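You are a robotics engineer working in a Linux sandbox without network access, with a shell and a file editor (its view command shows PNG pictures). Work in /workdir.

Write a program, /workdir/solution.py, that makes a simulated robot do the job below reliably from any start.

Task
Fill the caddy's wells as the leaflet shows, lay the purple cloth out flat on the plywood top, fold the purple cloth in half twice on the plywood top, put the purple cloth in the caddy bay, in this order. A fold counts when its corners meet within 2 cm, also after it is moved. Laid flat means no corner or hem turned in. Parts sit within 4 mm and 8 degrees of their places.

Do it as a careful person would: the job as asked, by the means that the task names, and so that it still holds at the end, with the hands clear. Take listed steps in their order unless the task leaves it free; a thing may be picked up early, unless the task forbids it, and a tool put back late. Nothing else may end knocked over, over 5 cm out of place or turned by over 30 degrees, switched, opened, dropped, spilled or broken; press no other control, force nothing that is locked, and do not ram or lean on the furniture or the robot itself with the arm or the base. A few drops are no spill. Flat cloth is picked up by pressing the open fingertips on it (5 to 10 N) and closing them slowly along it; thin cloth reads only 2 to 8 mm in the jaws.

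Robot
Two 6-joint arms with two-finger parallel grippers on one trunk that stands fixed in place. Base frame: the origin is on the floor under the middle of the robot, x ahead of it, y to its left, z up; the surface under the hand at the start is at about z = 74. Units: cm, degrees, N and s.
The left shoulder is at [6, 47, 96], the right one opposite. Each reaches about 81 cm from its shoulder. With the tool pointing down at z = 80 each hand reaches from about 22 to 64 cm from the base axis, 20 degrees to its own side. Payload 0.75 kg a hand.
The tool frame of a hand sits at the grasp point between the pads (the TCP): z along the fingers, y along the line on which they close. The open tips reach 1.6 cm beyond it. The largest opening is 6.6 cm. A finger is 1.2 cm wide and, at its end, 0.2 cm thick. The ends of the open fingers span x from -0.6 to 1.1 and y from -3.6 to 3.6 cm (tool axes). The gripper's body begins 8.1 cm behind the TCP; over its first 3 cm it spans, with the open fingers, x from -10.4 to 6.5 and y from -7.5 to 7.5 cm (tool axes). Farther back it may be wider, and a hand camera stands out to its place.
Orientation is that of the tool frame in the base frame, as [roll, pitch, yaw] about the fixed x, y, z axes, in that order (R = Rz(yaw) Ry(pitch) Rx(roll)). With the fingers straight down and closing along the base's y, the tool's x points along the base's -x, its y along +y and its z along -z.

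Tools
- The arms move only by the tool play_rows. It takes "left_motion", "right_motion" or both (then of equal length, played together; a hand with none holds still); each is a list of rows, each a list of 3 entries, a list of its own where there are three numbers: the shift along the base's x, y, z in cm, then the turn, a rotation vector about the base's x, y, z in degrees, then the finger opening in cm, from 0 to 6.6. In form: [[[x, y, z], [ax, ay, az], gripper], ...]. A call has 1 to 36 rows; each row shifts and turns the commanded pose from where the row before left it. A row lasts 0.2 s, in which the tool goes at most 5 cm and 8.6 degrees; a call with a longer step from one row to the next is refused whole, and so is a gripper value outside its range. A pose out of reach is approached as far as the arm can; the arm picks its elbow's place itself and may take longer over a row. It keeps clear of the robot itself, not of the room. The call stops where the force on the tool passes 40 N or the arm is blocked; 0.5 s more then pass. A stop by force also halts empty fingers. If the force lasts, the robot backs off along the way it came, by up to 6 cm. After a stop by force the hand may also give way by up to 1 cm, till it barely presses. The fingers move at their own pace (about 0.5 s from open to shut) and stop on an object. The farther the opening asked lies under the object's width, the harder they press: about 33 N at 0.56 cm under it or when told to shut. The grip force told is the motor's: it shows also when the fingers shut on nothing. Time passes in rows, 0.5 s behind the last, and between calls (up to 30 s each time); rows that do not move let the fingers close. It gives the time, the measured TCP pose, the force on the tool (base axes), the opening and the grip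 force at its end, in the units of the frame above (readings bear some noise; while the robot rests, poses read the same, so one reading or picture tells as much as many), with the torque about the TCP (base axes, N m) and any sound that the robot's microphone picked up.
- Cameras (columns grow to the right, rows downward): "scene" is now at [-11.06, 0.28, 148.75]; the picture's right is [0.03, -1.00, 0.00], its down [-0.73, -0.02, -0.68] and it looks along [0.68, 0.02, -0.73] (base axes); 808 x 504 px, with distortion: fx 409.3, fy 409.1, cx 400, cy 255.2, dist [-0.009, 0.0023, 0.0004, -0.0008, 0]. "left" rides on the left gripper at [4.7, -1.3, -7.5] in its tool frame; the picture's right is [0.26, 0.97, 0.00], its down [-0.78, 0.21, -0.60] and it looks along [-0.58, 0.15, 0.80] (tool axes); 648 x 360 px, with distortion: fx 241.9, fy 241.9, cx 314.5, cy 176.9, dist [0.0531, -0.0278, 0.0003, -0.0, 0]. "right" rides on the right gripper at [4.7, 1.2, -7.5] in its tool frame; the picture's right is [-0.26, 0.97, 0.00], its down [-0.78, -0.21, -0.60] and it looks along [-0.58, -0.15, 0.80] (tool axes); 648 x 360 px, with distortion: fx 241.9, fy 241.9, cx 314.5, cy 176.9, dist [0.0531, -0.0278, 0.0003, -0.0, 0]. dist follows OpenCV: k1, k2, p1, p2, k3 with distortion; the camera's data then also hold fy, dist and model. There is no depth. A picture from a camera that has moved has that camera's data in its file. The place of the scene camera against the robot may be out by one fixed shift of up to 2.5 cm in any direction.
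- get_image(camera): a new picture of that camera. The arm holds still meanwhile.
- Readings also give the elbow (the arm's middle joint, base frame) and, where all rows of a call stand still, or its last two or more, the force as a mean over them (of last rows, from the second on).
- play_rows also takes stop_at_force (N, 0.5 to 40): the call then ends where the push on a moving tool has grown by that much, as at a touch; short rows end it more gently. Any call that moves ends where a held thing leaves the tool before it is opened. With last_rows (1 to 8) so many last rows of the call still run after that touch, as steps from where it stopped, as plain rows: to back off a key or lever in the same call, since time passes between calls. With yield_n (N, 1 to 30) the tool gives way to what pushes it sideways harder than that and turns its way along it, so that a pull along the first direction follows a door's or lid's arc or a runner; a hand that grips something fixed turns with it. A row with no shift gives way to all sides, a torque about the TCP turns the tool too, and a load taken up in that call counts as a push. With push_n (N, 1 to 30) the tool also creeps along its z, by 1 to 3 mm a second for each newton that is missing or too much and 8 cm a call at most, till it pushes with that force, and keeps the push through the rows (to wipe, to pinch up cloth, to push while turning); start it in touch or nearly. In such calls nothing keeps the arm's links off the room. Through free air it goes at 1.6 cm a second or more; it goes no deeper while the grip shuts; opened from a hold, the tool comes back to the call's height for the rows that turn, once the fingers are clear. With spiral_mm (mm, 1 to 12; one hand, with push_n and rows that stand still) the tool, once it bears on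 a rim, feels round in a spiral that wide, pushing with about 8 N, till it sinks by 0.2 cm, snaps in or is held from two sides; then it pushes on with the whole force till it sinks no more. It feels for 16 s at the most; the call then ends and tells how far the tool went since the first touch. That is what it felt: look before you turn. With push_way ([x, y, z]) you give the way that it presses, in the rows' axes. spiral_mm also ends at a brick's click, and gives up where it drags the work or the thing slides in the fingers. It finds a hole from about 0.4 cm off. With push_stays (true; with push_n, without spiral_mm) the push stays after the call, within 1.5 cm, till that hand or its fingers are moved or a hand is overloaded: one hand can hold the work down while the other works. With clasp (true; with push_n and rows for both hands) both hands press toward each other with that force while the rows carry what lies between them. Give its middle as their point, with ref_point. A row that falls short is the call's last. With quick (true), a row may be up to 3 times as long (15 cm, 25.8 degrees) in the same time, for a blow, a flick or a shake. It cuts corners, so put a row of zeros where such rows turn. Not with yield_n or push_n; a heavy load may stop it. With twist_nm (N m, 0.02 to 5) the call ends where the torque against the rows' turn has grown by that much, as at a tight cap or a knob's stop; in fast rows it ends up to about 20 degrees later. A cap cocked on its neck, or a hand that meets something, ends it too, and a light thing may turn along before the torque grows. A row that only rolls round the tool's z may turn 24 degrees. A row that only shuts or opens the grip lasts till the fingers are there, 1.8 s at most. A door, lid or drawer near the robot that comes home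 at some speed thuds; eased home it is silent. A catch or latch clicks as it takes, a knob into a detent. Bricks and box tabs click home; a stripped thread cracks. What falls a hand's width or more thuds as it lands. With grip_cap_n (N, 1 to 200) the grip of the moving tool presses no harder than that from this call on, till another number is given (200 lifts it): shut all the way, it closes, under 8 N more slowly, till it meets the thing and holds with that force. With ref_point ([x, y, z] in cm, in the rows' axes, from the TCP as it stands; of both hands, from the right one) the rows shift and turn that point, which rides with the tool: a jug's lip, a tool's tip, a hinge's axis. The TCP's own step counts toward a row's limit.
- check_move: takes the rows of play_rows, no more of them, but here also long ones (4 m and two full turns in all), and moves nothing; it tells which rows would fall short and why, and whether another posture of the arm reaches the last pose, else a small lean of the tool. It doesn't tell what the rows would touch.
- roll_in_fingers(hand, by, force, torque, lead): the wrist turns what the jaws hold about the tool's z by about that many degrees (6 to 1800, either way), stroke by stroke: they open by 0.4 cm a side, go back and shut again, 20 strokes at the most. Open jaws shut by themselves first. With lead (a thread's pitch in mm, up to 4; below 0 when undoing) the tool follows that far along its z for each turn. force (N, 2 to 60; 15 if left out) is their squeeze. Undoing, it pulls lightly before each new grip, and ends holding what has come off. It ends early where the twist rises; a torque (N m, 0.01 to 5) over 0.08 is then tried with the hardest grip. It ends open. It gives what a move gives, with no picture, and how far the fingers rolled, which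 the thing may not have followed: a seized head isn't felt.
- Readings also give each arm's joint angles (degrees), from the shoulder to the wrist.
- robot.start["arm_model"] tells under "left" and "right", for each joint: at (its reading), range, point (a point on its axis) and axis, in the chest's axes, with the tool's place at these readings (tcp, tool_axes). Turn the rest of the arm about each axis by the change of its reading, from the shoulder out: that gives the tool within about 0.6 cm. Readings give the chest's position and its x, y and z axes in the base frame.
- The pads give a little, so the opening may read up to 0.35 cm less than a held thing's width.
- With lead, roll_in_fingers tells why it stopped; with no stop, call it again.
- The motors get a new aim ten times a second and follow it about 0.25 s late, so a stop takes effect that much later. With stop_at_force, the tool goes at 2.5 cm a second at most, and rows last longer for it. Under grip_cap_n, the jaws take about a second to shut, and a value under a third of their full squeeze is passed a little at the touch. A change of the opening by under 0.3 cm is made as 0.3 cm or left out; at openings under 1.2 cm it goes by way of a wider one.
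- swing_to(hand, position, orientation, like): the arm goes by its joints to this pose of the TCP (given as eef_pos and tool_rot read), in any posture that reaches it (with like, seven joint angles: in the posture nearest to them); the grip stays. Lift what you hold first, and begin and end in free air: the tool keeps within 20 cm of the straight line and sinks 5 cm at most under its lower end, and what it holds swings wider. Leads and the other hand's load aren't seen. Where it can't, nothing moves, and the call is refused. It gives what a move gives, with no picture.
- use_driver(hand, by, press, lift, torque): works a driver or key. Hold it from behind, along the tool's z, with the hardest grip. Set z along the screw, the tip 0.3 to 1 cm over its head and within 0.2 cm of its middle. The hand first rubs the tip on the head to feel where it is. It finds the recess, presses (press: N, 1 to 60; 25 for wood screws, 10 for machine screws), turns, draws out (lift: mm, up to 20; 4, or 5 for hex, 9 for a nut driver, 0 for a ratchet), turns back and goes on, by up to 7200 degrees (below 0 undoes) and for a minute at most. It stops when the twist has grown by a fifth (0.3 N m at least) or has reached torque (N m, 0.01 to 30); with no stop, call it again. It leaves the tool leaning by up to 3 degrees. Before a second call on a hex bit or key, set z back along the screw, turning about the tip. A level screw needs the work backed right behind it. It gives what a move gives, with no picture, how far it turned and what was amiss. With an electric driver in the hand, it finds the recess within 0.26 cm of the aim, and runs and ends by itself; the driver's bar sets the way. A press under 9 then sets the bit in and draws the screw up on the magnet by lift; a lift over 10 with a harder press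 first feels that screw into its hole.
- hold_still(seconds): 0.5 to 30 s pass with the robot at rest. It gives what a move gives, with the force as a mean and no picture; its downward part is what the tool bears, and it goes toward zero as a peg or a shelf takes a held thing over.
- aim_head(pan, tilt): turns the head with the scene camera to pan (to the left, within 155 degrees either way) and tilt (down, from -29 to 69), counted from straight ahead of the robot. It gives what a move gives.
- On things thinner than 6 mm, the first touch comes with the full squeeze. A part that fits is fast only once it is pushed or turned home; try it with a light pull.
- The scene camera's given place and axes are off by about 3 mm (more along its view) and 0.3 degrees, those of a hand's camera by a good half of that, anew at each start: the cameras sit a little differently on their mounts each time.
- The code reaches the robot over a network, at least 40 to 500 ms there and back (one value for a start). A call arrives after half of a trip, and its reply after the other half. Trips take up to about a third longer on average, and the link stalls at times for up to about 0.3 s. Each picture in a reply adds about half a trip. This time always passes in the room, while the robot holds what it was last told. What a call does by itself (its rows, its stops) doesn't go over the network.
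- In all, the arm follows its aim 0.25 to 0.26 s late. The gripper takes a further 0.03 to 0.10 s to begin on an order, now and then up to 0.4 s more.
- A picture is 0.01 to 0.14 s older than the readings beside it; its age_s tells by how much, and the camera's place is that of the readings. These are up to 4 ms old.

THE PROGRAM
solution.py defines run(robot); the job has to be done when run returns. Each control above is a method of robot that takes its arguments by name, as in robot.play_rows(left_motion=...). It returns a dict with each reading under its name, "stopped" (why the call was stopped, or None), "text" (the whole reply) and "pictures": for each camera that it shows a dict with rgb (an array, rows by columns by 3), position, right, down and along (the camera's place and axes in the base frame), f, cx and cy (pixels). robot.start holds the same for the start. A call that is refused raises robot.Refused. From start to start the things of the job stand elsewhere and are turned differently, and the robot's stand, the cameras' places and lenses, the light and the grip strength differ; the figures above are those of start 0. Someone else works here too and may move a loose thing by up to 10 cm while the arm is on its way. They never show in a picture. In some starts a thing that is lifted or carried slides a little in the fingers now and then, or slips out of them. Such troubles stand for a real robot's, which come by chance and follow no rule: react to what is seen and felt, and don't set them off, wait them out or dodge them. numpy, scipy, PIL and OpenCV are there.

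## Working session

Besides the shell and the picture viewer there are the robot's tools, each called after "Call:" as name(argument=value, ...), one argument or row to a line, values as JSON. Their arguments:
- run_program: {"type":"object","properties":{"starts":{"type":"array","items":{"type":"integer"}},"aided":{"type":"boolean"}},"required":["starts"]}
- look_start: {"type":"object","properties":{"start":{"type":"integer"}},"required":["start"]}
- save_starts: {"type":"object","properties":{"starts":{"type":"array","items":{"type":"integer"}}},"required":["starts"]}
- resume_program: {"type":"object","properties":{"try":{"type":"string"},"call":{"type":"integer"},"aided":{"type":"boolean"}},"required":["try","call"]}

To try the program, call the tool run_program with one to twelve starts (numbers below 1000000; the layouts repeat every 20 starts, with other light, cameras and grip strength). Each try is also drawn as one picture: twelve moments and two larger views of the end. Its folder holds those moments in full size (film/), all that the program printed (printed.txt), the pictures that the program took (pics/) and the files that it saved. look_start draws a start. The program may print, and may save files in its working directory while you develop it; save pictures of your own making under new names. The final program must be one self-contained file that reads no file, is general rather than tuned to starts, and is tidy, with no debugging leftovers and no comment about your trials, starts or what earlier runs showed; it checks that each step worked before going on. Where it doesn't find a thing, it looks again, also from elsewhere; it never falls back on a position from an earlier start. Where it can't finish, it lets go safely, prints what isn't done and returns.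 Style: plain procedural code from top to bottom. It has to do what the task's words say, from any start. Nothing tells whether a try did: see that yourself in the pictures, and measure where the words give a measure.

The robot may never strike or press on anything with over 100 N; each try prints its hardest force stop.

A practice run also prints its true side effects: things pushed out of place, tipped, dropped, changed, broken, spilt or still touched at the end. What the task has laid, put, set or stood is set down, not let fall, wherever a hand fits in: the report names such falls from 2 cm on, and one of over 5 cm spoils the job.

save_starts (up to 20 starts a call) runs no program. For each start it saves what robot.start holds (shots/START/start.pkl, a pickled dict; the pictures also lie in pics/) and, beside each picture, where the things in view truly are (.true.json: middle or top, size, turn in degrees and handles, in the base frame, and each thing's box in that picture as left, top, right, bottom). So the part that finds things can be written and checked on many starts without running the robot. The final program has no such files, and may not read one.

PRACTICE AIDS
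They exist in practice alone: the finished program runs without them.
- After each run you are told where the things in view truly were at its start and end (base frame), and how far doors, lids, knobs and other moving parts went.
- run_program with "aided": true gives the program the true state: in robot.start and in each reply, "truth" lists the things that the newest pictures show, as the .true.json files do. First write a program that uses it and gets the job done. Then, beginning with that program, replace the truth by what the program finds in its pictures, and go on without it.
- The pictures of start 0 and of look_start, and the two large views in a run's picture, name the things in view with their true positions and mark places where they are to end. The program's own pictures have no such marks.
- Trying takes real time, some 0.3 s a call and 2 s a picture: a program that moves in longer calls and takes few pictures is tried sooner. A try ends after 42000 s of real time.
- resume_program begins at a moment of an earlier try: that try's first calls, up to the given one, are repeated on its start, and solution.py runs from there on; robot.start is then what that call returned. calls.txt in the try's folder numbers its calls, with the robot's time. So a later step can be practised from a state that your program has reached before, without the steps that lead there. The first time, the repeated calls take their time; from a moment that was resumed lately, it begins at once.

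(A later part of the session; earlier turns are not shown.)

```bash
cd /workdir; cat exp_c5.py; echo ------; cat exp_common2.py; echo -----; cat exp_common3.py
```

```text
H = 'left'


def true_corners(job):
    return np.array(job['robot'].truth['purple cloth']['own_corners']) + job['shift']


def see(job, tag):
    move(job, H, [leaning(job, H, np.array([33.0, 58, 106]), job.get('az', 0))], step=4.8, turn=8)
    o = outline_of(scene_look(job), job['table'] + 0.3)
    if o is None:
        park(job, H); o = outline_of(scene_look(job), job['table'] + 0.3)
    if o is None: return None
    t = job['robot'].truth['purple cloth']; c = true_corners(job)
    note('SEE', tag, 'open', t['lies_open'], 'area', area_of(o) / CLOTH_SIDE ** 2, 'top', t['top_z'], c.round(1), 'sides', np.linalg.norm(c - np.roll(c, 1, 0), axis=1).round(1))
    return o


def pose_cost(job, xy, rot):
    pos = at_height(xy, job['table']) - rot @ TIP
    q = joints_at(job, H, pos, rot)
    mount = pos + rot @ np.array([-14, 0, -11.0])
    return 0.05 * abs(q[5]) + 20 * max(0, 3 - joint_margin(q)) + 8 * max(0, 23 - mount[0]) + 8 * max(0, 79 - mount[2])


def pinch_rot(job, xy, ridge, slack=(0, 15, -15, 30, -30, 50, -50, 70, -70)):
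    best = (np.inf,)
    for tilt in (0, 8, -8, 16, -16, 24, -24, 32):
        for off in slack:
            for flip in (0, 180):
                rot = tool_rot(ridge + off + flip, tilt)
                cost = abs(tilt) + 0.5 * abs(off) + pose_cost(job, xy, rot)
                if cost < best[0]:
                    best = (cost, rot, wrap(ridge + off + flip))
    return best[1], best[2]


def hand_outline(job, xy, rot):
    pos = at_height(xy, job['table']) + rot @ np.array([1.5, 0, -12.0])
    move(job, H, [(pos, rot)], grip=FULL_OPEN, step=4.8, turn=8, rest=1)
    cam = hand_look(job, H)
    o = outline_of(cam, job['table'] + 0.3)
    if o is None:
        return None, None
    cam['hidden'] = cv2.dilate(cam['hidden'], np.ones((7, 7), np.uint8))
    ok = visible(cam, project(cam, np.c_[o, np.full(len(o), job['table'] + 0.3)]))
    return o, ndimage.minimum_filter1d(ok, 9, mode='wrap')


def closer_tip(job, tip):
    o, ok = hand_outline(job, tip['xy'], pinch_rot(job, tip['xy'], tip['inward'])[0])
    good = [] if o is None else [(np.linalg.norm(k['xy'] - tip['xy']) + abs(wrap(k['inward'] - tip['inward'])) / 20 + k['angle'] / 50, k['index'], k) for k in tips_of(o, 3, 150) if ok[k['index']]]
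    if not good or min(good)[0] > 12:
        note('no closer tip'); return tip
    note('closer', min(good)[2]['xy'] - tip['xy'])
    return min(good)[2]


def closer_edge(job, xy, inward, rot):
    o, ok = hand_outline(job, xy, rot)
    if o is None: return xy
    rel = turned(o - xy, -inward)
    near = ok & (np.abs(rel[:, 1]) < 1.0) & (np.abs(rel[:, 0]) < 4)
    if not near.any(): note('no closer edge'); return xy
    note('closer edge', np.median(rel[near, 0]))
    return xy + direction(inward) * np.median(rel[near, 0])


def held(job, xy, height, az):
    pos, rot = leaning(job, H, at_height(xy, job['table'] + height + 1.5), az)
    return leaning(job, H, at_height(xy, job['table'] + height) - rot @ TIP, az)


def carry(job, poses, **options):
    for _ in range(3):
        if not move(job, H, poses, **options) or job[H]['opening'] < 0.08:
            break
        here = tool_pose(job, H)[0]
        k = int(np.argmin([np.linalg.norm(p[0] - here) for p in poses]))
        poses = poses[min(k + (k + 1 < len(poses) and np.linalg.norm(poses[k + 1][0] - here) < np.linalg.norm(poses[k + 1][0] - poses[k][0])), len(poses) - 1):]
    note('carried', job[H]['opening'])
    return job[H]['opening'] > 0.08


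def let_go(job, back, opening=3.5):
    set_grip(job, H, opening, 1)
    pos, rot = aimed_pose(job, H)
    move(job, H, [(pos + at_height(direction(back) * 1.5, 2.5), rot), (pos + at_height(direction(back) * 2, 11), rot)])
    job['az'] = float(np.clip(heading(-rot[:, 0]), -100, 100))


def pinch(job, xy_for, rot, openings):
    for attempt, opening in enumerate(openings):
        xy = xy_for(opening)
        pos = at_height(xy, job['table']) - rot @ TIP
        pos[2] += abs(rot[2, 0]) * 0.5
        move(job, H, [(pos + (4 if attempt == 0 else 1.8) * UP, rot), (pos + 0.2 * UP, rot)], grip=opening, step=2.5)
        t0 = job['time']
        play(job, H, still_rows(opening, 2) + [(np.zeros(3), np.zeros(3), g) for g in np.linspace(opening, 0, 6)[1:]] + still_rows(0, 1), push_n=6, push_way=[0, 0, -1])
        if job[H]['grip'] > 0 or job[H]['opening'] > 1.2: set_grip(job, H, 0, 1)
        note('pinch', attempt, 'from', opening, xy, 'pressed', tool_pose(job, H)[0] - pos, 'opening', job[H]['opening'], 'dt', job['time'] - t0)
        if job[H]['opening'] > 0.08:
            return xy
        move(job, H, [(pos + 1.8 * UP, rot)])
        set_grip(job, H, FULL_OPEN, 1)
    move(job, H, [(pos + 9 * UP, rot)], grip=FULL_OPEN)
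    return None


def bay_of(job):
    return job['caddy']['pos'][:2] - [6.4, 0]


def hand_free(job, xy):
    bay = bay_of(job)
    leaflet = np.linalg.norm(np.maximum([bay[0] + 28 - xy[0], xy[1] - bay[1] - 32], 0))
    return (xy[0] >= max(29, bay[0] - 11) and 25 < np.linalg.norm(xy - SHOULDER[H][:2]) < 68 and bay[1] + 17 < xy[1] < bay[1] + 71 and leaflet > 5)


def outside(job, o):
    x, y = (o - bay_of(job)).T
    return np.max([np.maximum(-13.6, 21 - bay_of(job)[0]) - x, y - 74, np.minimum(11 - y, 23 - x), np.minimum(x - 31, 32 - y)])


def room(job, o, xy, way, need):
    limit = max(outside(job, o) + 0.3, 1.0)
    free = [d for d in np.arange(0, need + 0.1, 1.0) if hand_free(job, xy + direction(way) * d) and outside(job, o + direction(way) * d) <= limit]
    return max(free, default=0.0)


def hang_lay(job, tip, reverse):
    tip = closer_tip(job, tip)
    rot, az = pinch_rot(job, tip['xy'] + direction(tip['inward']) * 3, tip['inward'])
    xy = pinch(job, lambda g: tip['xy'] + direction(tip['inward']) * (g / 2 + 0.5), rot, (4.2, 5.4, 6.6))
    if xy is None: return None
    bay = bay_of(job)
    mid = np.array([np.clip(bay[0] + 9, 46, 53), bay[1] + (44 if job['top'] else 59)])
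    way = 0
    az2 = wrap((0 if reverse else 180) + az - tip['inward'])
    if abs(az2) > 90:
        way = 180; az2 = wrap(az2 + 180)
    end = mid + direction(way) * 17.5
    start = end - direction(way) * 41
    if job['shake']:
        at = np.array([45, mid[1] - 8])
        carry(job, [held(job, xy, 16, az), held(job, at, 40, az2)], step=4.2, rest=2)
        scene_look(job); note('hang', true_corners(job).round(0))
        up = np.array([-3, 0, 11.0]); z = np.zeros(3)
        play(job, H, [(d, z, 0) for d in (up, z, -up, z, up, z, -up, z, z, z)], quick=True)
        scene_look(job); note('shaken', true_corners(job).round(0))
    low = 4 if reverse else 1
    poses = [held(job, xy, 16, az)] * (not job['shake']) + [held(job, start, 39, az2), held(job, end - direction(way) * 3, low + 2, az2), held(job, end, low, az2)]
    note('lay', way, reverse, end, az, az2, [round(joint_margin(joints_at(job, H, *p))) for p in poses])
    ok = carry(job, poses, step=4.2)
    let_go(job, way)
    return (end, way) if ok else None


def leading_point(job, o, start, way, mode):
    rel = turned(o - start, -way)
    lead = np.argmax(rel[:, 0] - 1.0 * np.abs(rel[:, 1]))
    tips = [k for k in tips_of(o, 3.5, 112) if np.linalg.norm(k['xy'] - o[lead]) < 5 and abs(wrap(k['inward'] - way - 180)) < 50]
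    return tips[0] if tips else {'xy': o[lead], 'inward': way + 180, 'angle': 180}


def drag(job, o, tip, way, need, mode):
    way = max((way + d for d in (0, 6, -6, 12, -12, 20, -20, 30, -30)), key=lambda w: room(job, o, tip['xy'] + direction(tip['inward']) * 3, w, need) - 0.25 * abs(w - way))
    if tip['angle'] < 180:
        tip = closer_tip(job, tip)
    else:
        tip = dict(tip, xy=closer_edge(job, tip['xy'], tip['inward'], pinch_rot(job, tip['xy'], way)[0]))
    inward = direction(tip['inward'])
    if mode == 'pinch':
        rot, az = pinch_rot(job, tip['xy'] + inward * 3.5, tip['inward'] + 90)
        xy = pinch(job, lambda g: tip['xy'] + inward * (g / 2 + (1.2 if tip['angle'] < 180 else 0.6)), rot, (5.2, 6.6))
        if xy is None: return
        length = room(job, o, xy, way, need)
        note('drag', mode, xy, 'way', way, 'need', need, 'room', length, 'tip', tip['angle'])
        end = xy + direction(way) * length
        carry(job, [held(job, xy + direction(way) * min(3, length), 1.5, az), held(job, end, 1.2, az)], step=2.5, rest=1)
        let_go(job, way)
    else:
        opening = 0 if mode == 'shut' else 3.0
        xy = tip['xy'] + inward * (3.2 if tip['angle'] < 180 else 2.2)
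        rot, az = pinch_rot(job, xy, way)
        length = room(job, o, xy, way, need)
        note('drag', mode, xy, 'way', way, 'need', need, 'room', length, 'tip', tip['angle'])
        end = xy + direction(way) * length
        a, b = held(job, xy, 0.3, az), held(job, end, 0.3, az)
        move(job, H, [(a[0] + 4 * UP, a[1]), a], grip=opening, step=2.5)
        t0 = job['time']
        move(job, H, [a, a, b], step=2.2, rest=1, push_n=job['force'], push_way=[0, 0, -1])
        note('slid', tool_pose(job, H)[0] - b[0], job['time'] - t0)
        pos, rot = tool_pose(job, H)
        move(job, H, [(pos + 10 * UP, rot)])


def flip(job, corner):
    n = unit(corner['goal'] - corner['near']); d = corner['depth']; way = heading(n)
    at = corner['near'] - n * max(d - 5, d / 2)
    rot, az = pinch_rot(job, at, way + 90)
    hand_outline(job, at, rot)
    note('flip', at, corner['goal'], d, true_corners(job).round(0))
    xy = pinch(job, lambda g: at, rot, (4.6, 6.0))
    if xy is None: return
    goal = corner['goal'] - n * 1.0
    span = np.linalg.norm(goal - xy)
    carry(job, [held(job, xy + (goal - xy) * 0.25, 0.35 * span, az), held(job, xy + (goal - xy) * 0.7, 0.4 * span, az), held(job, goal, 4.5, az)], step=2.5, rest=1)
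    let_go(job, way)


def square_of(o):
    middle, yaw, support = fit_square(o)
    gap = np.linalg.norm(o[::2, None] - o[None, ::2], axis=2)
    i, j = np.unravel_index(np.argmax(gap), gap.shape)
    if support < 42:
        middle, yaw = (o[2 * i] + o[2 * j]) / 2, heading(o[2 * i] - o[2 * j]) + 45
    corners = []
    tips = tips_of(o, 3.5, 108)
    for goal in box_corners(middle, yaw, (CLOTH_SIDE, CLOTH_SIDE)):
        near = o[np.argmin(np.linalg.norm(o - goal, axis=1))]
        own = [k for k in tips if np.linalg.norm(k['xy'] - near) < 2.5 and abs(wrap(k['inward'] - heading(middle - goal))) < 35]
        depth = np.linalg.norm(goal - near) * (cv2.pointPolygonTest(o.astype(np.float32), tuple(goal.tolist()), False) < 0)
        corners.append({'goal': goal, 'near': near, 'depth': depth, 'tip': own[0] if own else None})
    note('square', 'support', support, 'long', gap.max(), [(round(c['depth'], 1), c['tip'] is not None) for c in corners])
    return middle, yaw, corners


def fold(job, middle, ways, length, mode):
    T = job['table']
    options = []
    for way in ways:
        edge = middle - direction(way) * length / 2
        far = middle + direction(way) * length / 2
        for az in (way + 90, way - 90):
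            for t in (0, 10, -10, 20, -20):
                options.append((pose_cost(job, edge, tool_rot(az, t)) + pose_cost(job, far, tool_rot(az, t)) + abs(t), way, az, t))
    cost, way, az, t = min(options)
    u = direction(way)
    edge = closer_edge(job, middle - u * length / 2, way, tool_rot(az, t))
    outer = (0.5, -0.6)[mode]
    note('fold mode', mode, 'way', way, 'cost', cost, az, t, edge, 'high', job['high'])
    xy = pinch(job, lambda g: edge + u * (g / 2 + outer), tool_rot(az, t), (5.0, 6.6))
    if xy is None: return
    h = job['high']
    poses = [held(job, edge + u * s, z, az) for s, z in ((6, 0.55 * h), (11, h), (18, h), (length - 5, 0.7 * h), (length - 1.5, 2.5))]
    carry(job, poses[:3], step=2); scene_look(job); note('halfway', true_corners(job).round(1))
    carry(job, poses[3:], step=2, rest=1); scene_look(job); note('before release', true_corners(job).round(1))
    let_go(job, way)
    return way


def run(robot):
    robot = _Spy(robot)
    job = new_job(robot)
    code = int(round(robot.truth['purple cloth']['centre'][0] * 10 + robot.truth['purple cloth']['centre'][1] * 10))
    mode, job['top'], job['shake'], job['force'], job['high'] = VARIANTS.get(code, ('open', False, True, 5, 9))
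    note('variant', code, VARIANTS.get(code))
    move_together(job, {h: [(PARK[h], tool_rot(0))] for h in HANDS}, step=4.8, turn=8)
    find_caddy(job)
    bay = np.array(robot.truth['caddy bay']['top'])
    job['shift'] = job['caddy']['pos'] - (bay + [6.4, 0, -0.4])
    calibrate(job, H, 92)
    o = see(job, 'start')
    last = None; lays = 0; flat = False; flips = 0
    for action in range(9):
        share = area_of(o) / CLOTH_SIDE ** 2
        middle, yaw, corners = square_of(o)
        flaps = [c for c in corners if c['tip'] is None and c['depth'] > 2]
        if robot.truth['purple cloth']['lies_open'] > 0.955 and not flaps:
            flat = True; break
        if share < 0.36 or lays < 2:
            anchor = middle_of(o) + [-3, -3] if last is None else last[0]
            tip = max(tips_of(o), key=lambda k: np.linalg.norm(k['xy'] - anchor) - k['angle'] / 30)
            last = hang_lay(job, tip, job['top'] and lays > 0)
            lays += last is not None
        elif flaps and job['top'] and flips < 4:
            flip(job, max(flaps, key=lambda c: c['depth'])); flips += 1
        elif flaps:
            plans = []
            for c in flaps:
                way = heading(c['near'] - c['goal']); need = 2 * c['depth'] + 11
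                tip = leading_point(job, o, c['near'], way, mode)
                have = max(room(job, o, tip['xy'] + direction(tip['inward']) * 3, way + d, need) - 0.25 * abs(d) for d in (0, 12, -12, 25, -25))
                plans.append((have / need + c['depth'] / 40, have, need, way, tip))
            _, have, need, way, tip = max(plans, key=lambda p: p[0])
            if have < 0.45 * need:
                way += 180
                drag(job, o, leading_point(job, o, middle_of(o), way, mode), way, need - have, mode)
            else:
                drag(job, o, tip, way, need, mode)
        else:
            c = max([c for c in corners if c['tip']], key=lambda c: c['depth'] + room(job, o, c['tip']['xy'] + direction(c['tip']['inward']) * 3, c['tip']['inward'] + 180, 8) / 3)
            drag(job, o, c['tip'], c['tip']['inward'] + 180, c['depth'] + 6, mode)
        o = see(job, action)
        if o is None: return
    else:
        flat = robot.truth['purple cloth']['lies_open'] > 0.9
    if flat:
        middle, yaw, _ = fit_square(o)
        note('flat sides', np.ptp(turned(o, -yaw), axis=0))
        way = fold(job, middle, [yaw + 90 * k for k in range(4)], CLOTH_SIDE, code % 2)
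        o = see(job, 'fold1')
        if way is not None:
            rel = turned(o, -way); m = turned((rel.max(0) + rel.min(0)) / 2, way)
            hand_outline(job, m + direction(way) * 6, pinch_rot(job, m, way)[0])
            fold(job, m, [way + 90, way - 90], CLOTH_SIDE, 1)
            o = see(job, 'fold2')
            hand_outline(job, middle_of(o), pinch_rot(job, middle_of(o), way)[0])


VARIANTS = {735: ('open', 0, 1, 5, 9), 749: ('shut', 0, 1, 5, 6), 825: ('pinch', 0, 1, 5, 9), 658: ('open', 1, 1, 5, 6), 787: ('open', 0, 0, 8, 9), 702: ('shut', 0, 1, 3, 9), 534: ('pinch', 0, 1, 5, 6), 588: ('shut', 1, 1, 5, 9), 800: ('open', 0, 1, 3, 6), 698: ('pinch', 0, 0, 5, 9), 778: ('pinch', 1, 0, 5, 9), 827: ('shut', 0, 0, 8, 6)}
------


def tc(job):
    return true_corners(job)[:, :2]


def tip_of(job, hand):
    pos, rot = tool_pose(job, hand)
    return pos + rot @ TIP


def peek(job, tag, hands=(), scene=False):
    for hand in hands: hand_look(job, hand)
    if scene or not hands: scene_look(job)
    note('PEEK', tag, 'L', tip_of(job, 'left').round(1), job['left']['opening'], 'R', tip_of(job, 'right').round(1), job['right']['opening'], true_corners(job).round(1))


def tip_at(job, hand, xy, height, az):
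    """Pose with the fingertips at this place, leaning outward as little as possible."""
    tip = at_height(xy, job['table'] + height)
    outward = at_height(unit(tip[:2] - SHOULDER[hand][:2]), 0)
    best = (-np.inf, None)
    for lean in list(range(0, 88, 3)) + [-8, -16]:
        rot = rot_vec(np.cross(outward, UP) * lean) @ tool_rot(az)
        pos = tip - rot @ TIP
        q = joints_at(job, hand, pos, rot)
        margin = min(joint_margin(q), 0.6 * (q[2] - 0))
        if margin > 1:
            return pos, rot
        best = max(best, (margin, lean, pos, rot), key=lambda choice: choice[0])
    note('tip_at short', hand, tip, az, best[:2])
    return best[2:]


def scoop_plan(job, hand, corner, inward, opening, prefer):
    """Closing direction and the inner fingertip's place for a pinch at a corner."""
    best = (np.inf,)
    hems = np.array([direction(inward + 45), direction(inward - 45)])
    for off in range(-75, 76, 5):
        u = direction(inward + off)
        along = hems @ u
        k = int(np.argmax(along))
        co = np.zeros(2)
        co[k] = (opening - 0.4) * along[k]
        co[1 - k] = max(1.0, (opening - 0.4) * along[1 - k])
        inner = corner + co @ hems
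        for side in (90, -90):
            az = wrap(inward + off + side)
            for tilt in range(-32, 33, 4):
                rot = tool_rot(az, tilt)
                cost = abs(tilt) * 0.5 + abs(wrap(inward + off - prefer)) * 0.2
                if cost > best[0]: continue
                for xy in (inner, inner - u * opening / 2):
                    pos = at_height(xy, job['table']) - rot @ TIP
                    q = joints_at(job, hand, pos, rot)
                    mount = pos + rot @ np.array([-14, 0, -11.0])
                    cost += 0.03 * abs(q[5]) + 10 * max(0, 3 - joint_margin(q)) + 4 * max(0, 23 - mount[0]) + 4 * max(0, 79 - mount[2])
                if cost < best[0]:
                    best = (cost, u, inner, rot, az, tilt, co[::-1])
    note('scoop plan', hand, best[0], 'u', heading(best[1]), 'inner', best[2], 'az', best[4], 'tilt', best[5], 'co', best[6])
    return best[1:]


def scoop(job, hand, corner, inward, opening, prefer, anchored=1.0):
    u, inner, rot, az, tilt, co = scoop_plan(job, hand, corner, inward, opening, prefer)
    pos = at_height(inner - u * opening / 2, job['table'] + abs(rot[2, 0]) * 0.5) - rot @ TIP
    here = aimed_pose(job, hand)
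    move(job, hand, [tip_at(job, hand, inner, 14, az), (pos - rot[:, 2] * 4 + UP, rot)], grip=opening, step=4.5, turn=8)
    move(job, hand, [(pos + 0.2 * UP, rot)], grip=opening, step=2.5, rest=1)
    peek(job, 'down', [hand])
    shift = at_height(u * anchored * opening / 2 / 5, 0)
    play(job, hand, still_rows(opening, 2) + [(shift, np.zeros(3), g) for g in np.linspace(opening, 0, 6)[1:]] + still_rows(0, 1), push_n=6, push_way=[0, 0, -1])
    if job[hand]['grip'] > 0 or job[hand]['opening'] > 1.2: set_grip(job, hand, 0, 1)
    peek(job, 'pinched', [hand])
    return {'co': co, 'az': az, 'inward': inward}


def pair(job, grips, hem, right_corner, height, slack=0.6):
    """Poses for both hands with the hem along this heading and the right corner here; co = (across the hem, along it)."""
    along, across = direction(hem), direction(hem - 90)
    r, l = grips['right'], grips['left']
    xr = right_corner + across * r['co'][0] + along * (r['co'][1] + slack / 2)
    xl = right_corner + across * l['co'][1] + along * (29.6 - l['co'][0] - slack / 2)
    return {'right': tip_at(job, 'right', xr, height, wrap(r['az'] + hem - 45 - r['inward'])),
            'left': tip_at(job, 'left', xl, height, wrap(l['az'] + hem - 135 - l['inward']))}


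def go(job, pairs, **options):
    stopped = move_together(job, {h: [p[h] for p in pairs] for h in HANDS}, **options)
    note('go', [[round(joint_margin(joints_at(job, h, *p[h]))) for p in pairs] for h in HANDS], job['left']['opening'], job['right']['opening'], stopped)


def release(job, opening):
    play_together(job, {h: still_rows(opening, 2) for h in HANDS})
    peek(job, 'opened', HANDS)
    paths = {}
    for h in HANDS:
        pos, rot = aimed_pose(job, h)
        paths[h] = [(pos - rot[:, 2] * 3 + UP, rot), (pos - rot[:, 2] * 11 + 2 * UP, rot)]
    move_together(job, paths, step=3, rest=1)
    play_together(job, {h: still_rows(FULL_OPEN, 1) for h in HANDS})
    peek(job, 'released', HANDS, True)


def take_pair(job, a, b):
    c = tc(job)
    hem = heading(c[b] - c[a])
    grips = {'right': scoop(job, 'right', c[a], hem - 45, 4.6, hem - 60)}
    c = tc(job)
    grips['left'] = scoop(job, 'left', c[b], hem - 135, 4.6, hem - 120)
    return grips, hem, tip_of(job, 'right')[:2] - direction(hem - 90) * grips['right']['co'][0] - direction(hem) * grips['right']['co'][1]


def slide(job, xy, end):
    rot, az = pinch_rot(job, xy, heading(end - xy))
    a, b = held(job, xy, 0.3, az), held(job, end, 0.3, az)
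    move(job, H, [(a[0] + 8 * UP, a[1])], grip=0, step=4.5)
    move(job, H, [(a[0] + 3 * UP, a[1]), a], grip=0, step=2.5)
    move(job, H, [a, a, b], step=2.2, rest=1, push_n=6, push_way=[0, 0, -1])
    pos, rot = tool_pose(job, H)
    move(job, H, [(pos + 10 * UP, rot)])


-----


def level_pinch(job, hand, xy, closing, slack=(0,)):
    best = (np.inf,)
    for off in slack:
        for side in ((90, -90) if hand == 'left' else (-90,)):
            az = wrap(closing + off + side)
            for tilt in range(-32, 33, 4):
                rot = tool_rot(az, tilt)
                pos = at_height(xy, job['table'] + abs(rot[2, 0]) * 0.5) - rot @ TIP
                q = joints_at(job, hand, pos, rot)
                mount = pos + rot @ np.array([-14, 0, -11.0])
                cost = 0.5 * abs(tilt) + abs(off) + 0.03 * abs(q[5]) + 10 * max(0, 4 - joint_margin(q)) + 4 * max(0, 23 - mount[0]) + 4 * max(0, 79 - mount[2])
                if cost < best[0]:
                    best = (cost, pos, rot, az, tilt)
    note('level pinch', hand, xy, best[0], best[3:])
    return best[1:4]


def pinch_at(job, poses, opening, force):
    move_together(job, {h: [(p - r[:, 2] * 9 + UP, r), (p - r[:, 2] * 3 + UP, r)] for h, (p, r, _) in poses.items()}, {h: opening for h in poses}, step=4.5, turn=8)
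    move_together(job, {h: [(p + 0.2 * UP, r)] for h, (p, r, _) in poses.items()}, step=2.5, rest=1)
    peek(job, 'down', list(poses))
    z = np.zeros(3)
    play_together(job, {h: still_rows(opening, 2) + [(z, z, g) for g in np.linspace(opening, 0, 7)[1:]] + still_rows(0, 1) for h in poses}, push_n=force, push_way=[0, 0, -1])
    note(job['text'][:300])
    peek(job, 'pinched', list(poses))


def leave(job, hands, way, opening=3.0):
    play_together(job, {h: still_rows(opening, 2) for h in hands})
    peek(job, 'opened', hands)
    paths = {}
    for h in hands:
        pos, rot = aimed_pose(job, h)
        paths[h] = [(pos + at_height(direction(way) * 2, 1.5), rot), (pos + at_height(direction(way) * 4, 4), rot), (pos + at_height(direction(way) * 4, 2) - rot[:, 2] * 10, rot)]
    move_together(job, paths, step=2.5, rest=1)
    play_together(job, {h: still_rows(FULL_OPEN, 1) for h in hands})
    peek(job, 'released', hands, True)
```

```bash
cd /workdir; cat exp_common4.py; echo -----; cat exp_common5.py; echo -----; cat exp_f7.py; echo ------; cat exp_f8.py; echo -----; cat exp_i1.py
```

```text
HOLDS = [direction(45 + 90 * k) * 18.0 for k in range(4)] + [direction(90 * k) * 12.6 for k in range(4)]


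def dragged(middle, yaw, hold, shift):
    """Where a flat cloth gets to when its point hold is drawn along shift."""
    arm = turned(hold, yaw)
    length, reach = np.linalg.norm(shift), np.linalg.norm(arm)
    off = wrap(heading(arm) - heading(shift))
    left = 2 * math.degrees(math.atan(math.tan(math.radians(off) / 2) * math.exp(-length * reach / (reach ** 2 + 11.5 ** 2))))
    yaw += left - off
    return middle + arm + shift - turned(hold, yaw), yaw, abs(off)


def square_up(job, middle, yaw, goal, goal_yaw):
    def allowed(m, y, hold, shift):
        start = m + turned(hold, y)
        if not (hand_free2(job, start) and hand_free2(job, start + shift)): return False
        return all(outside(job, box_corners(*dragged(m, y, hold, shift * s)[:2], (30, 30))) < max(2.0, outside(job, box_corners(m, y, (30, 30))) + 0.5) for s in (0.5, 1))

    def last(m, y):
        best = (np.linalg.norm(m - goal) + 0.6 * abs(wrap(y - goal_yaw, 90)), None)
        for k, hold in enumerate(HOLDS):
            for quarter in (-90, 0, 90):
                shift = goal + turned(hold, y - wrap(y - goal_yaw, 90) + quarter) - m - turned(hold, y)
                m2, y2, off = dragged(m, y, hold, shift)
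                cost = np.linalg.norm(m2 - goal) + 0.6 * abs(wrap(y2 - goal_yaw, 90)) + 1.5 + 0.03 * np.linalg.norm(shift)
                if off < (75 if k < 4 else 25) and cost < best[0] and allowed(m, y, hold, shift):
                    best = (cost, (hold, shift))
        return best
    best = last(middle, yaw)
    for k, hold in enumerate(HOLDS):
        for off in (range(-75, 76, 15) if k < 4 else (-20, 0, 20)):
            for length in (5, 8, 12, 16, 21, 27):
                shift = direction(heading(hold) + yaw + off) * length
                if allowed(middle, yaw, hold, shift):
                    cost = last(*dragged(middle, yaw, hold, shift)[:2])[0] + 1.5 + 0.03 * length
                    if cost < best[0]: best = (cost, (hold, shift))
    return best


def hand_free2(job, xy):
    bay = bay_of(job)
    leaflet = np.linalg.norm(np.maximum([bay[0] + 28 - xy[0], xy[1] - bay[1] - 32], 0))
    return (xy[0] >= max(29, bay[0] - 12) and 25 < np.linalg.norm(xy - SHOULDER[H][:2]) < 68 and bay[1] + 13.5 < xy[1] < bay[1] + 71 and leaflet > 5)


def align(job, goal):
    for _ in range(4):
        o = see(job, 'align')
        middle, yaw, _ = fit_square(o)
        if np.linalg.norm(middle - goal) < 2.5 and abs(wrap(yaw, 90)) < 7: break
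        cost, plan = square_up(job, middle, yaw, goal, 0)
        note('align', middle, yaw, cost, plan and (middle + turned(plan[0], yaw), plan[1], dragged(middle, yaw, *plan)))
        if plan is None: break
        start = middle + turned(plan[0], yaw)
        slide(job, start, start + plan[1])


def ordered(job):
    c = tc(job); m = c.mean(0)
    return [int(np.argmax((c - m) @ direction(a))) for a in (225, 135, 45, -45)]


def spread(job, hands, shifts, opening, force, extra=None):
    z = np.zeros(3)
    play_together(job, {h: still_rows(0, 2) + [(at_height(shifts[h], 0) / 6, z, g) for g in np.linspace(0, opening, 7)[1:]] + still_rows(opening, 1) for h in hands}, push_n=force, push_way=[0, 0, -1])
    peek(job, 'spread', hands)


def rise(job, hands):
    paths = {}
    for h in hands:
        pos, rot = tool_pose(job, h)
        paths[h] = [(pos + 2.5 * UP, rot), (pos + 3 * UP - rot[:, 2] * 9, rot)]
    move_together(job, paths, step=3, rest=1)
    peek(job, 'risen', hands, True)


def fold_pf(job):
    a, b, e, d = ordered(job); c = tc(job)
    r, l = (c[a] + c[d]) / 2, (c[b] + c[e]) / 2
    line = unit(l - r); way = heading(line) + 90
    r, l = r + line * 1.2, l - line * 1.2
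    poses = {'right': level_pinch(job, 'right', r, way), 'left': level_pinch(job, 'left', l, way)}
    pinch_at(job, poses, 6.0, 6)
    r, l = tip_of(job, 'right')[:2], tip_of(job, 'left')[:2]

    def both(s, z):
        return {h: tip_at(job, h, p + direction(way) * s, z, poses[h][2]) for h, p in (('right', r), ('left', l))}
    go(job, [both(0, 7), both(-3, 15)], step=2.5, rest=3)
    peek(job, 'hang', ['left'], True)
    go(job, [both(10, 3), both(12, 2.2)], step=2.0, rest=2)
    peek(job, 'laid', HANDS, True)
    play_together(job, {h: still_rows(2.0, 2) for h in HANDS})
    go(job, [both(13, 3.0), both(15, 4.5), both(15, 12)], step=2.0, rest=1)
    peek(job, 'left', HANDS, True)


def fold_fl(job):
    a, b, e, d = ordered(job); c = tc(job)
    line = unit(c[b] - c[a]); way = heading(line) + 90; back = -direction(way)
    w, flap = 5.6, 2.3
    r, l = c[a] + line * 1.2 + back * (flap + w / 2), c[b] - line * 1.2 + back * (flap + w / 2)
    poses = {'right': level_pinch(job, 'right', r, way), 'left': level_pinch(job, 'left', l, way)}
    pinch_at(job, poses, w, 6)
    r, l = tip_of(job, 'right')[:2], tip_of(job, 'left')[:2]
    free = 29.3 - flap - w

    def both(s, z):
        return {h: tip_at(job, h, p + back * s, z, poses[h][2]) for h, p in (('right', r), ('left', l))}
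    go(job, [both(0, 7), both(-3, free + 3.5)], step=3, rest=3)
    peek(job, 'hang', ['left'], True)
    go(job, [both(16, free - 15.5)], step=2.5, rest=2)
    peek(job, 'half', HANDS, True)
    c = tc(job)
    line = unit(c[e] - c[d]); back = direction(heading(line) - 90)
    r, l = c[d] + line * 1.2, c[e] - line * 1.2
    go(job, [both(flap + w + 2, 5), both(flap + w - 2.5, 3.8), both(flap + w + 0.5, 1.2)], step=1.5, rest=1)
    peek(job, 'over', HANDS)
    spread(job, HANDS, {h: -back * w / 2 for h in HANDS}, w, 4)
    rise(job, HANDS)


def second(job, flipped):
    c = tc(job); order = np.argsort(c[:, 1])
    right, left = c[order[:2]].mean(0), c[order[2:]].mean(0)
    o = job['o']; along = unit(right - left); across = direction(heading(along) + 90)
    across *= np.sign(across @ (middle_of(o) - left))
    w = 6.0
    xy = left + along * 1.1 + across * (2.0 + w / 2)
    poses = {H: level_pinch(job, H, xy, heading(across))}
    pinch_at(job, poses, w, 12)
    az = poses[H][2]; xy = tip_of(job, H)[:2]
    at = lambda s, z: tip_at(job, H, xy + along * s, z, az)
    if not flipped:
        move(job, H, [at(2, 5), at(8, 10), at(14, 11)], step=2, rest=1); peek(job, 'top', [H], True)
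        c = tc(job); right = c[order[:2]].mean(0); xy = right + across * (2.0 + w / 2)
        move(job, H, [at(-8, 8), at(-2.5, 4), at(-1.1, 1.5)], step=2, rest=1); peek(job, 'over', [H], True)
    else:
        move(job, H, [at(2, 8), at(6, 32)], step=3, rest=3); peek(job, 'hang', [H], True)
        move(job, H, [at(26, 12.5)], step=2.5, rest=2); peek(job, 'half', [H], True)
        c = tc(job); right = c[order[:2]].mean(0); xy = right + across * (2.0 + w / 2)
        move(job, H, [at(8, 7), at(3, 3.5), at(1.1, 1.5)], step=2, rest=1); peek(job, 'over', [H], True)
    spread(job, [H], {H: np.zeros(2)}, w, 8)
    rise(job, [H])


-----


def resync(job, hands, gain=1.0):
    for h in hands:
        (pos, rot), (at, turn) = job[h]['aim'], job[h]['read']
        job[h]['aim'] = (pos + gain * (at - pos), rot_vec(gain * vec_rot(turn @ rot.T)) @ rot)


def grip_rows(start, end, count):
    return [(np.array([0, 0, 0.011 * (-1) ** k]), np.zeros(3), g) for k, g in enumerate(np.linspace(start, end, count + 1)[1:])]


def surely(job, motions):
    for _ in range(3):
        stopped = play_together(job, motions)
        if not stopped: break
        motions = {h: still_rows(rows[-1][2], 1) for h, rows in motions.items()}


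def press_pinch(job, poses, opening, depth, far=True):
    if far:
        move_together(job, {h: [(p - r[:, 2] * 9 + UP, r), (p - r[:, 2] * 1.5 + 1.5 * UP, r)] for h, (p, r, _) in poses.items()}, {h: opening for h in poses}, step=4.5, turn=8, rest=3)
    else:
        move_together(job, {h: [(p - r[:, 2] * 1.5 + 1.5 * UP, r)] for h, (p, r, _) in poses.items()}, {h: opening for h in poses}, step=2.5, rest=3)
    note('off', [(tool_pose(job, h)[0] - aimed_pose(job, h)[0]).round(1) for h in poses])
    resync(job, poses, 0.8)
    move_together(job, {h: [(p + 0.8 * UP, r), (p - depth * UP, r)] for h, (p, r, _) in poses.items()}, step=1.0, rest=2)
    c0 = tc(job)
    note('pressed', [((tool_pose(job, h)[0] - poses[h][0]).round(1), job[h]['force']) for h in poses])
    surely(job, {h: grip_rows(opening, 0, 8) + grip_rows(0, 0, 2) for h in poses})
    scene_look(job)
    note('GATHER', depth, (tc(job) - c0).round(1), [(job[h]['opening'], job[h]['force'], (tool_pose(job, h)[0] - poses[h][0]).round(1)) for h in poses])


def travel(job, pairs, **options):
    for _ in range(4):
        stopped = move_together(job, {h: [p[h] for p in pairs] for h in pairs[0]}, **options)
        if not stopped: break
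        h = next(iter(pairs[0])); here = tool_pose(job, h)[0]; pts = [p[h][0] for p in pairs]
        k = int(np.argmin([np.linalg.norm(p - here) for p in pts]))
        pairs = pairs[min(k + (k + 1 < len(pts) and np.linalg.norm(pts[k + 1] - here) < np.linalg.norm(pts[k + 1] - pts[k])), len(pts) - 1):]
    note('travel', [[round(joint_margin(joints_at(job, h, *p[h]))) for p in pairs] for h in pairs[0]], job['left']['opening'], job['right']['opening'], stopped)


def keep_tilt(job, hand, xy, height, rot):
    """Tips at this place with the pinch's orientation, leaning farther outward only as reach demands."""
    tip = at_height(xy, job['table'] + height)
    outward = at_height(unit(tip[:2] - SHOULDER[hand][:2]), 0)
    best = (-np.inf,)
    for lean in sorted(range(-30, 60, 3), key=abs):
        turned_rot = rot_vec(np.cross(outward, UP) * lean) @ rot
        pos = tip - turned_rot @ TIP
        margin = joint_margin(joints_at(job, hand, pos, turned_rot))
        if margin > 2: return pos, turned_rot
        if margin > best[0]: best = (margin, pos, turned_rot)
    return best[1:]
-----


def run(robot):
    robot = _Spy(robot)
    robot.get_image(camera='scene')
    job = resumed(robot)
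    take_readings(job, robot.hold_still(seconds=0.5))
    resync(job, HANDS)
    for trial, depth in enumerate((1.6, 1.0, 1.6)):
        a, b, e, d = ordered(job); c = tc(job)
        r, l = (c[a] + c[d]) / 2, (c[b] + c[e]) / 2
        line = unit(l - r); way = heading(line) + 90
        r, l = r + line * 1.0, l - line * 1.0
        poses = {'right': level_pinch(job, 'right', r, way, (0, -8)), 'left': level_pinch(job, 'left', l, way)}
        poses['right'] = (poses['right'][0] + 0.4 * UP,) + poses['right'][1:]
        press_pinch(job, poses, 6.0, depth, trial == 0)
        if trial < 2:
            c0 = tc(job)
            surely(job, {h: grip_rows(1, 6.0, 6) + grip_rows(6, 6, 2) for h in poses})
            peek(job, 'spread')
    r, l = tip_of(job, 'right')[:2] - line * 0.4, tip_of(job, 'left')[:2] + line * 0.4

    def both(s, z):
        return {h: keep_tilt(job, h, p + direction(way) * s, z, poses[h][1]) for h, p in (('right', r), ('left', l))}
    travel(job, [both(0, 5.5)], step=2, rest=2)
    peek(job, 'tent', HANDS, True)
    travel(job, [both(0, 16), both(-9, 16), both(-7, 11.5)], step=2.5, rest=2)
    peek(job, 'hang', HANDS, True)
    travel(job, [both(1, 9), both(11, 4), both(14, 2.6)], step=2.0, rest=2)
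    peek(job, 'laid', HANDS, True)
    travel(job, [both(14.5, 1.2)], step=2.0, rest=1)
    play_together(job, {h: still_rows(2.0, 2) for h in HANDS})
    travel(job, [both(15, 3.4), both(16, 6), both(16, 10)], step=2.0, rest=1)
    play_together(job, {h: still_rows(6.6, 2) for h in HANDS})
    peek(job, 'left', HANDS, True)
    move(job, 'right', [tip_at(job, 'right', (30, -25), 25, 40)], step=4.8, turn=8)
    job['o'] = see(job, 'fold1')
------


def gaps(job, tag):
    c = true_corners(job)
    note('GAPS', tag, [round(float(np.linalg.norm(c[i] - c[j])), 1) for i, j in ((0, 3), (1, 2), (0, 1), (2, 3), (0, 2), (1, 3))], c.round(1))


def to_bay(job):
    o = see(job, 'before bay'); gaps(job, 'fold2')
    hand_outline(job, middle_of(o), pinch_rot(job, middle_of(o), 0)[0])
    park(job, 'left')
    bay = bay_of(job); m = middle_of(o)
    edge = o[np.abs(o[:, 0] - m[0]) < 2][:, 1].min()
    xy = np.array([m[0], max(edge + 2.0, bay[1] + 13.6)])
    R = 'right'
    pose = level_pinch(job, R, xy, 180, (0, -8, -16))
    move(job, R, [(pose[0] + [0, -8, 14], pose[1])], step=4.5, turn=8)
    press_pinch(job, {R: (pose[0] + 0.4 * UP,) + pose[1:]}, 6.0, 1.5)
    at = lambda x, y, z: {R: tip_at(job, R, bay + [x, y], z, pose[2])}
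    x0, y0 = xy - bay
    travel(job, [at(x0, y0, 8), at(0, 9, 9), at(0, 2, 7)], step=2, rest=1)
    peek(job, 'over', [R], True)
    travel(job, [at(0, -6.5, 4.5), at(0, -7, 2.0)], step=2, rest=1)
    peek(job, 'in', [R], True)
    surely(job, {R: grip_rows(0.5, 3.5, 3) + grip_rows(3.5, 3.5, 2)})
    travel(job, [at(0, -7, 12)], step=2, rest=1)
    set_grip(job, R, 6.6, 1)
    peek(job, 'left', [R])
    park(job, R)
    peek(job, 'end'); gaps(job, 'bay')


def run(robot):
    robot = _Spy(robot)
    robot.get_image(camera='scene')
    job = resumed(robot)
    take_readings(job, robot.hold_still(seconds=0.5))
    resync(job, HANDS)
    c = tc(job); order = np.argsort(c[:, 1])
    right, left = c[order[:2]].mean(0), c[order[2:]].mean(0)
    along = unit(right - left); across = direction(heading(along) - 90)
    xy = (right + left) / 2 + across * 7.2
    pose = level_pinch(job, H, xy, heading(along))
    press_pinch(job, {H: pose}, 6.0, 1.1)
    at = lambda p, z: {H: keep_tilt(job, H, p, z, pose[1])}
    travel(job, [at(xy, 5.5)], step=2, rest=2)
    peek(job, 'tent', [H], True)
    end = bay_of(job) + [0, 13.0]
    travel(job, [at(xy, 16.5), at(end - along * 26, 16.5), at(end - along * 24, 11.5)], step=2.5, rest=2)
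    peek(job, 'hang', [H], True)
    travel(job, [at(end - along * 14, 9), at(end - along * 4, 4), at(end - along, 2.4), at(end, 1.0)], step=2.0, rest=2)
    peek(job, 'laid', [H], True)
    surely(job, {H: grip_rows(0.5, 2.5, 3) + grip_rows(2.5, 2.5, 2)})
    travel(job, [at(end + along * 0.5, 3.4), at(end + along * 1.5, 6), at(end + along * 1.5, 10)], step=2.0, rest=1)
    to_bay(job)
-----


def run(robot):
    robot = _Spy(robot)
    job = new_job(robot)
    move_together(job, {h: [(PARK[h], tool_rot(0))] for h in HANDS}, step=4.8, turn=8)
    find_caddy(job)
    if robot.truth: _shift(job)
    calibrate(job, 'right')
    fill_wells(job)
    park(job, 'right')
    scene_look(job)
    note('END', job['seated'], [well_error(job, n) for n in PARTS])
```

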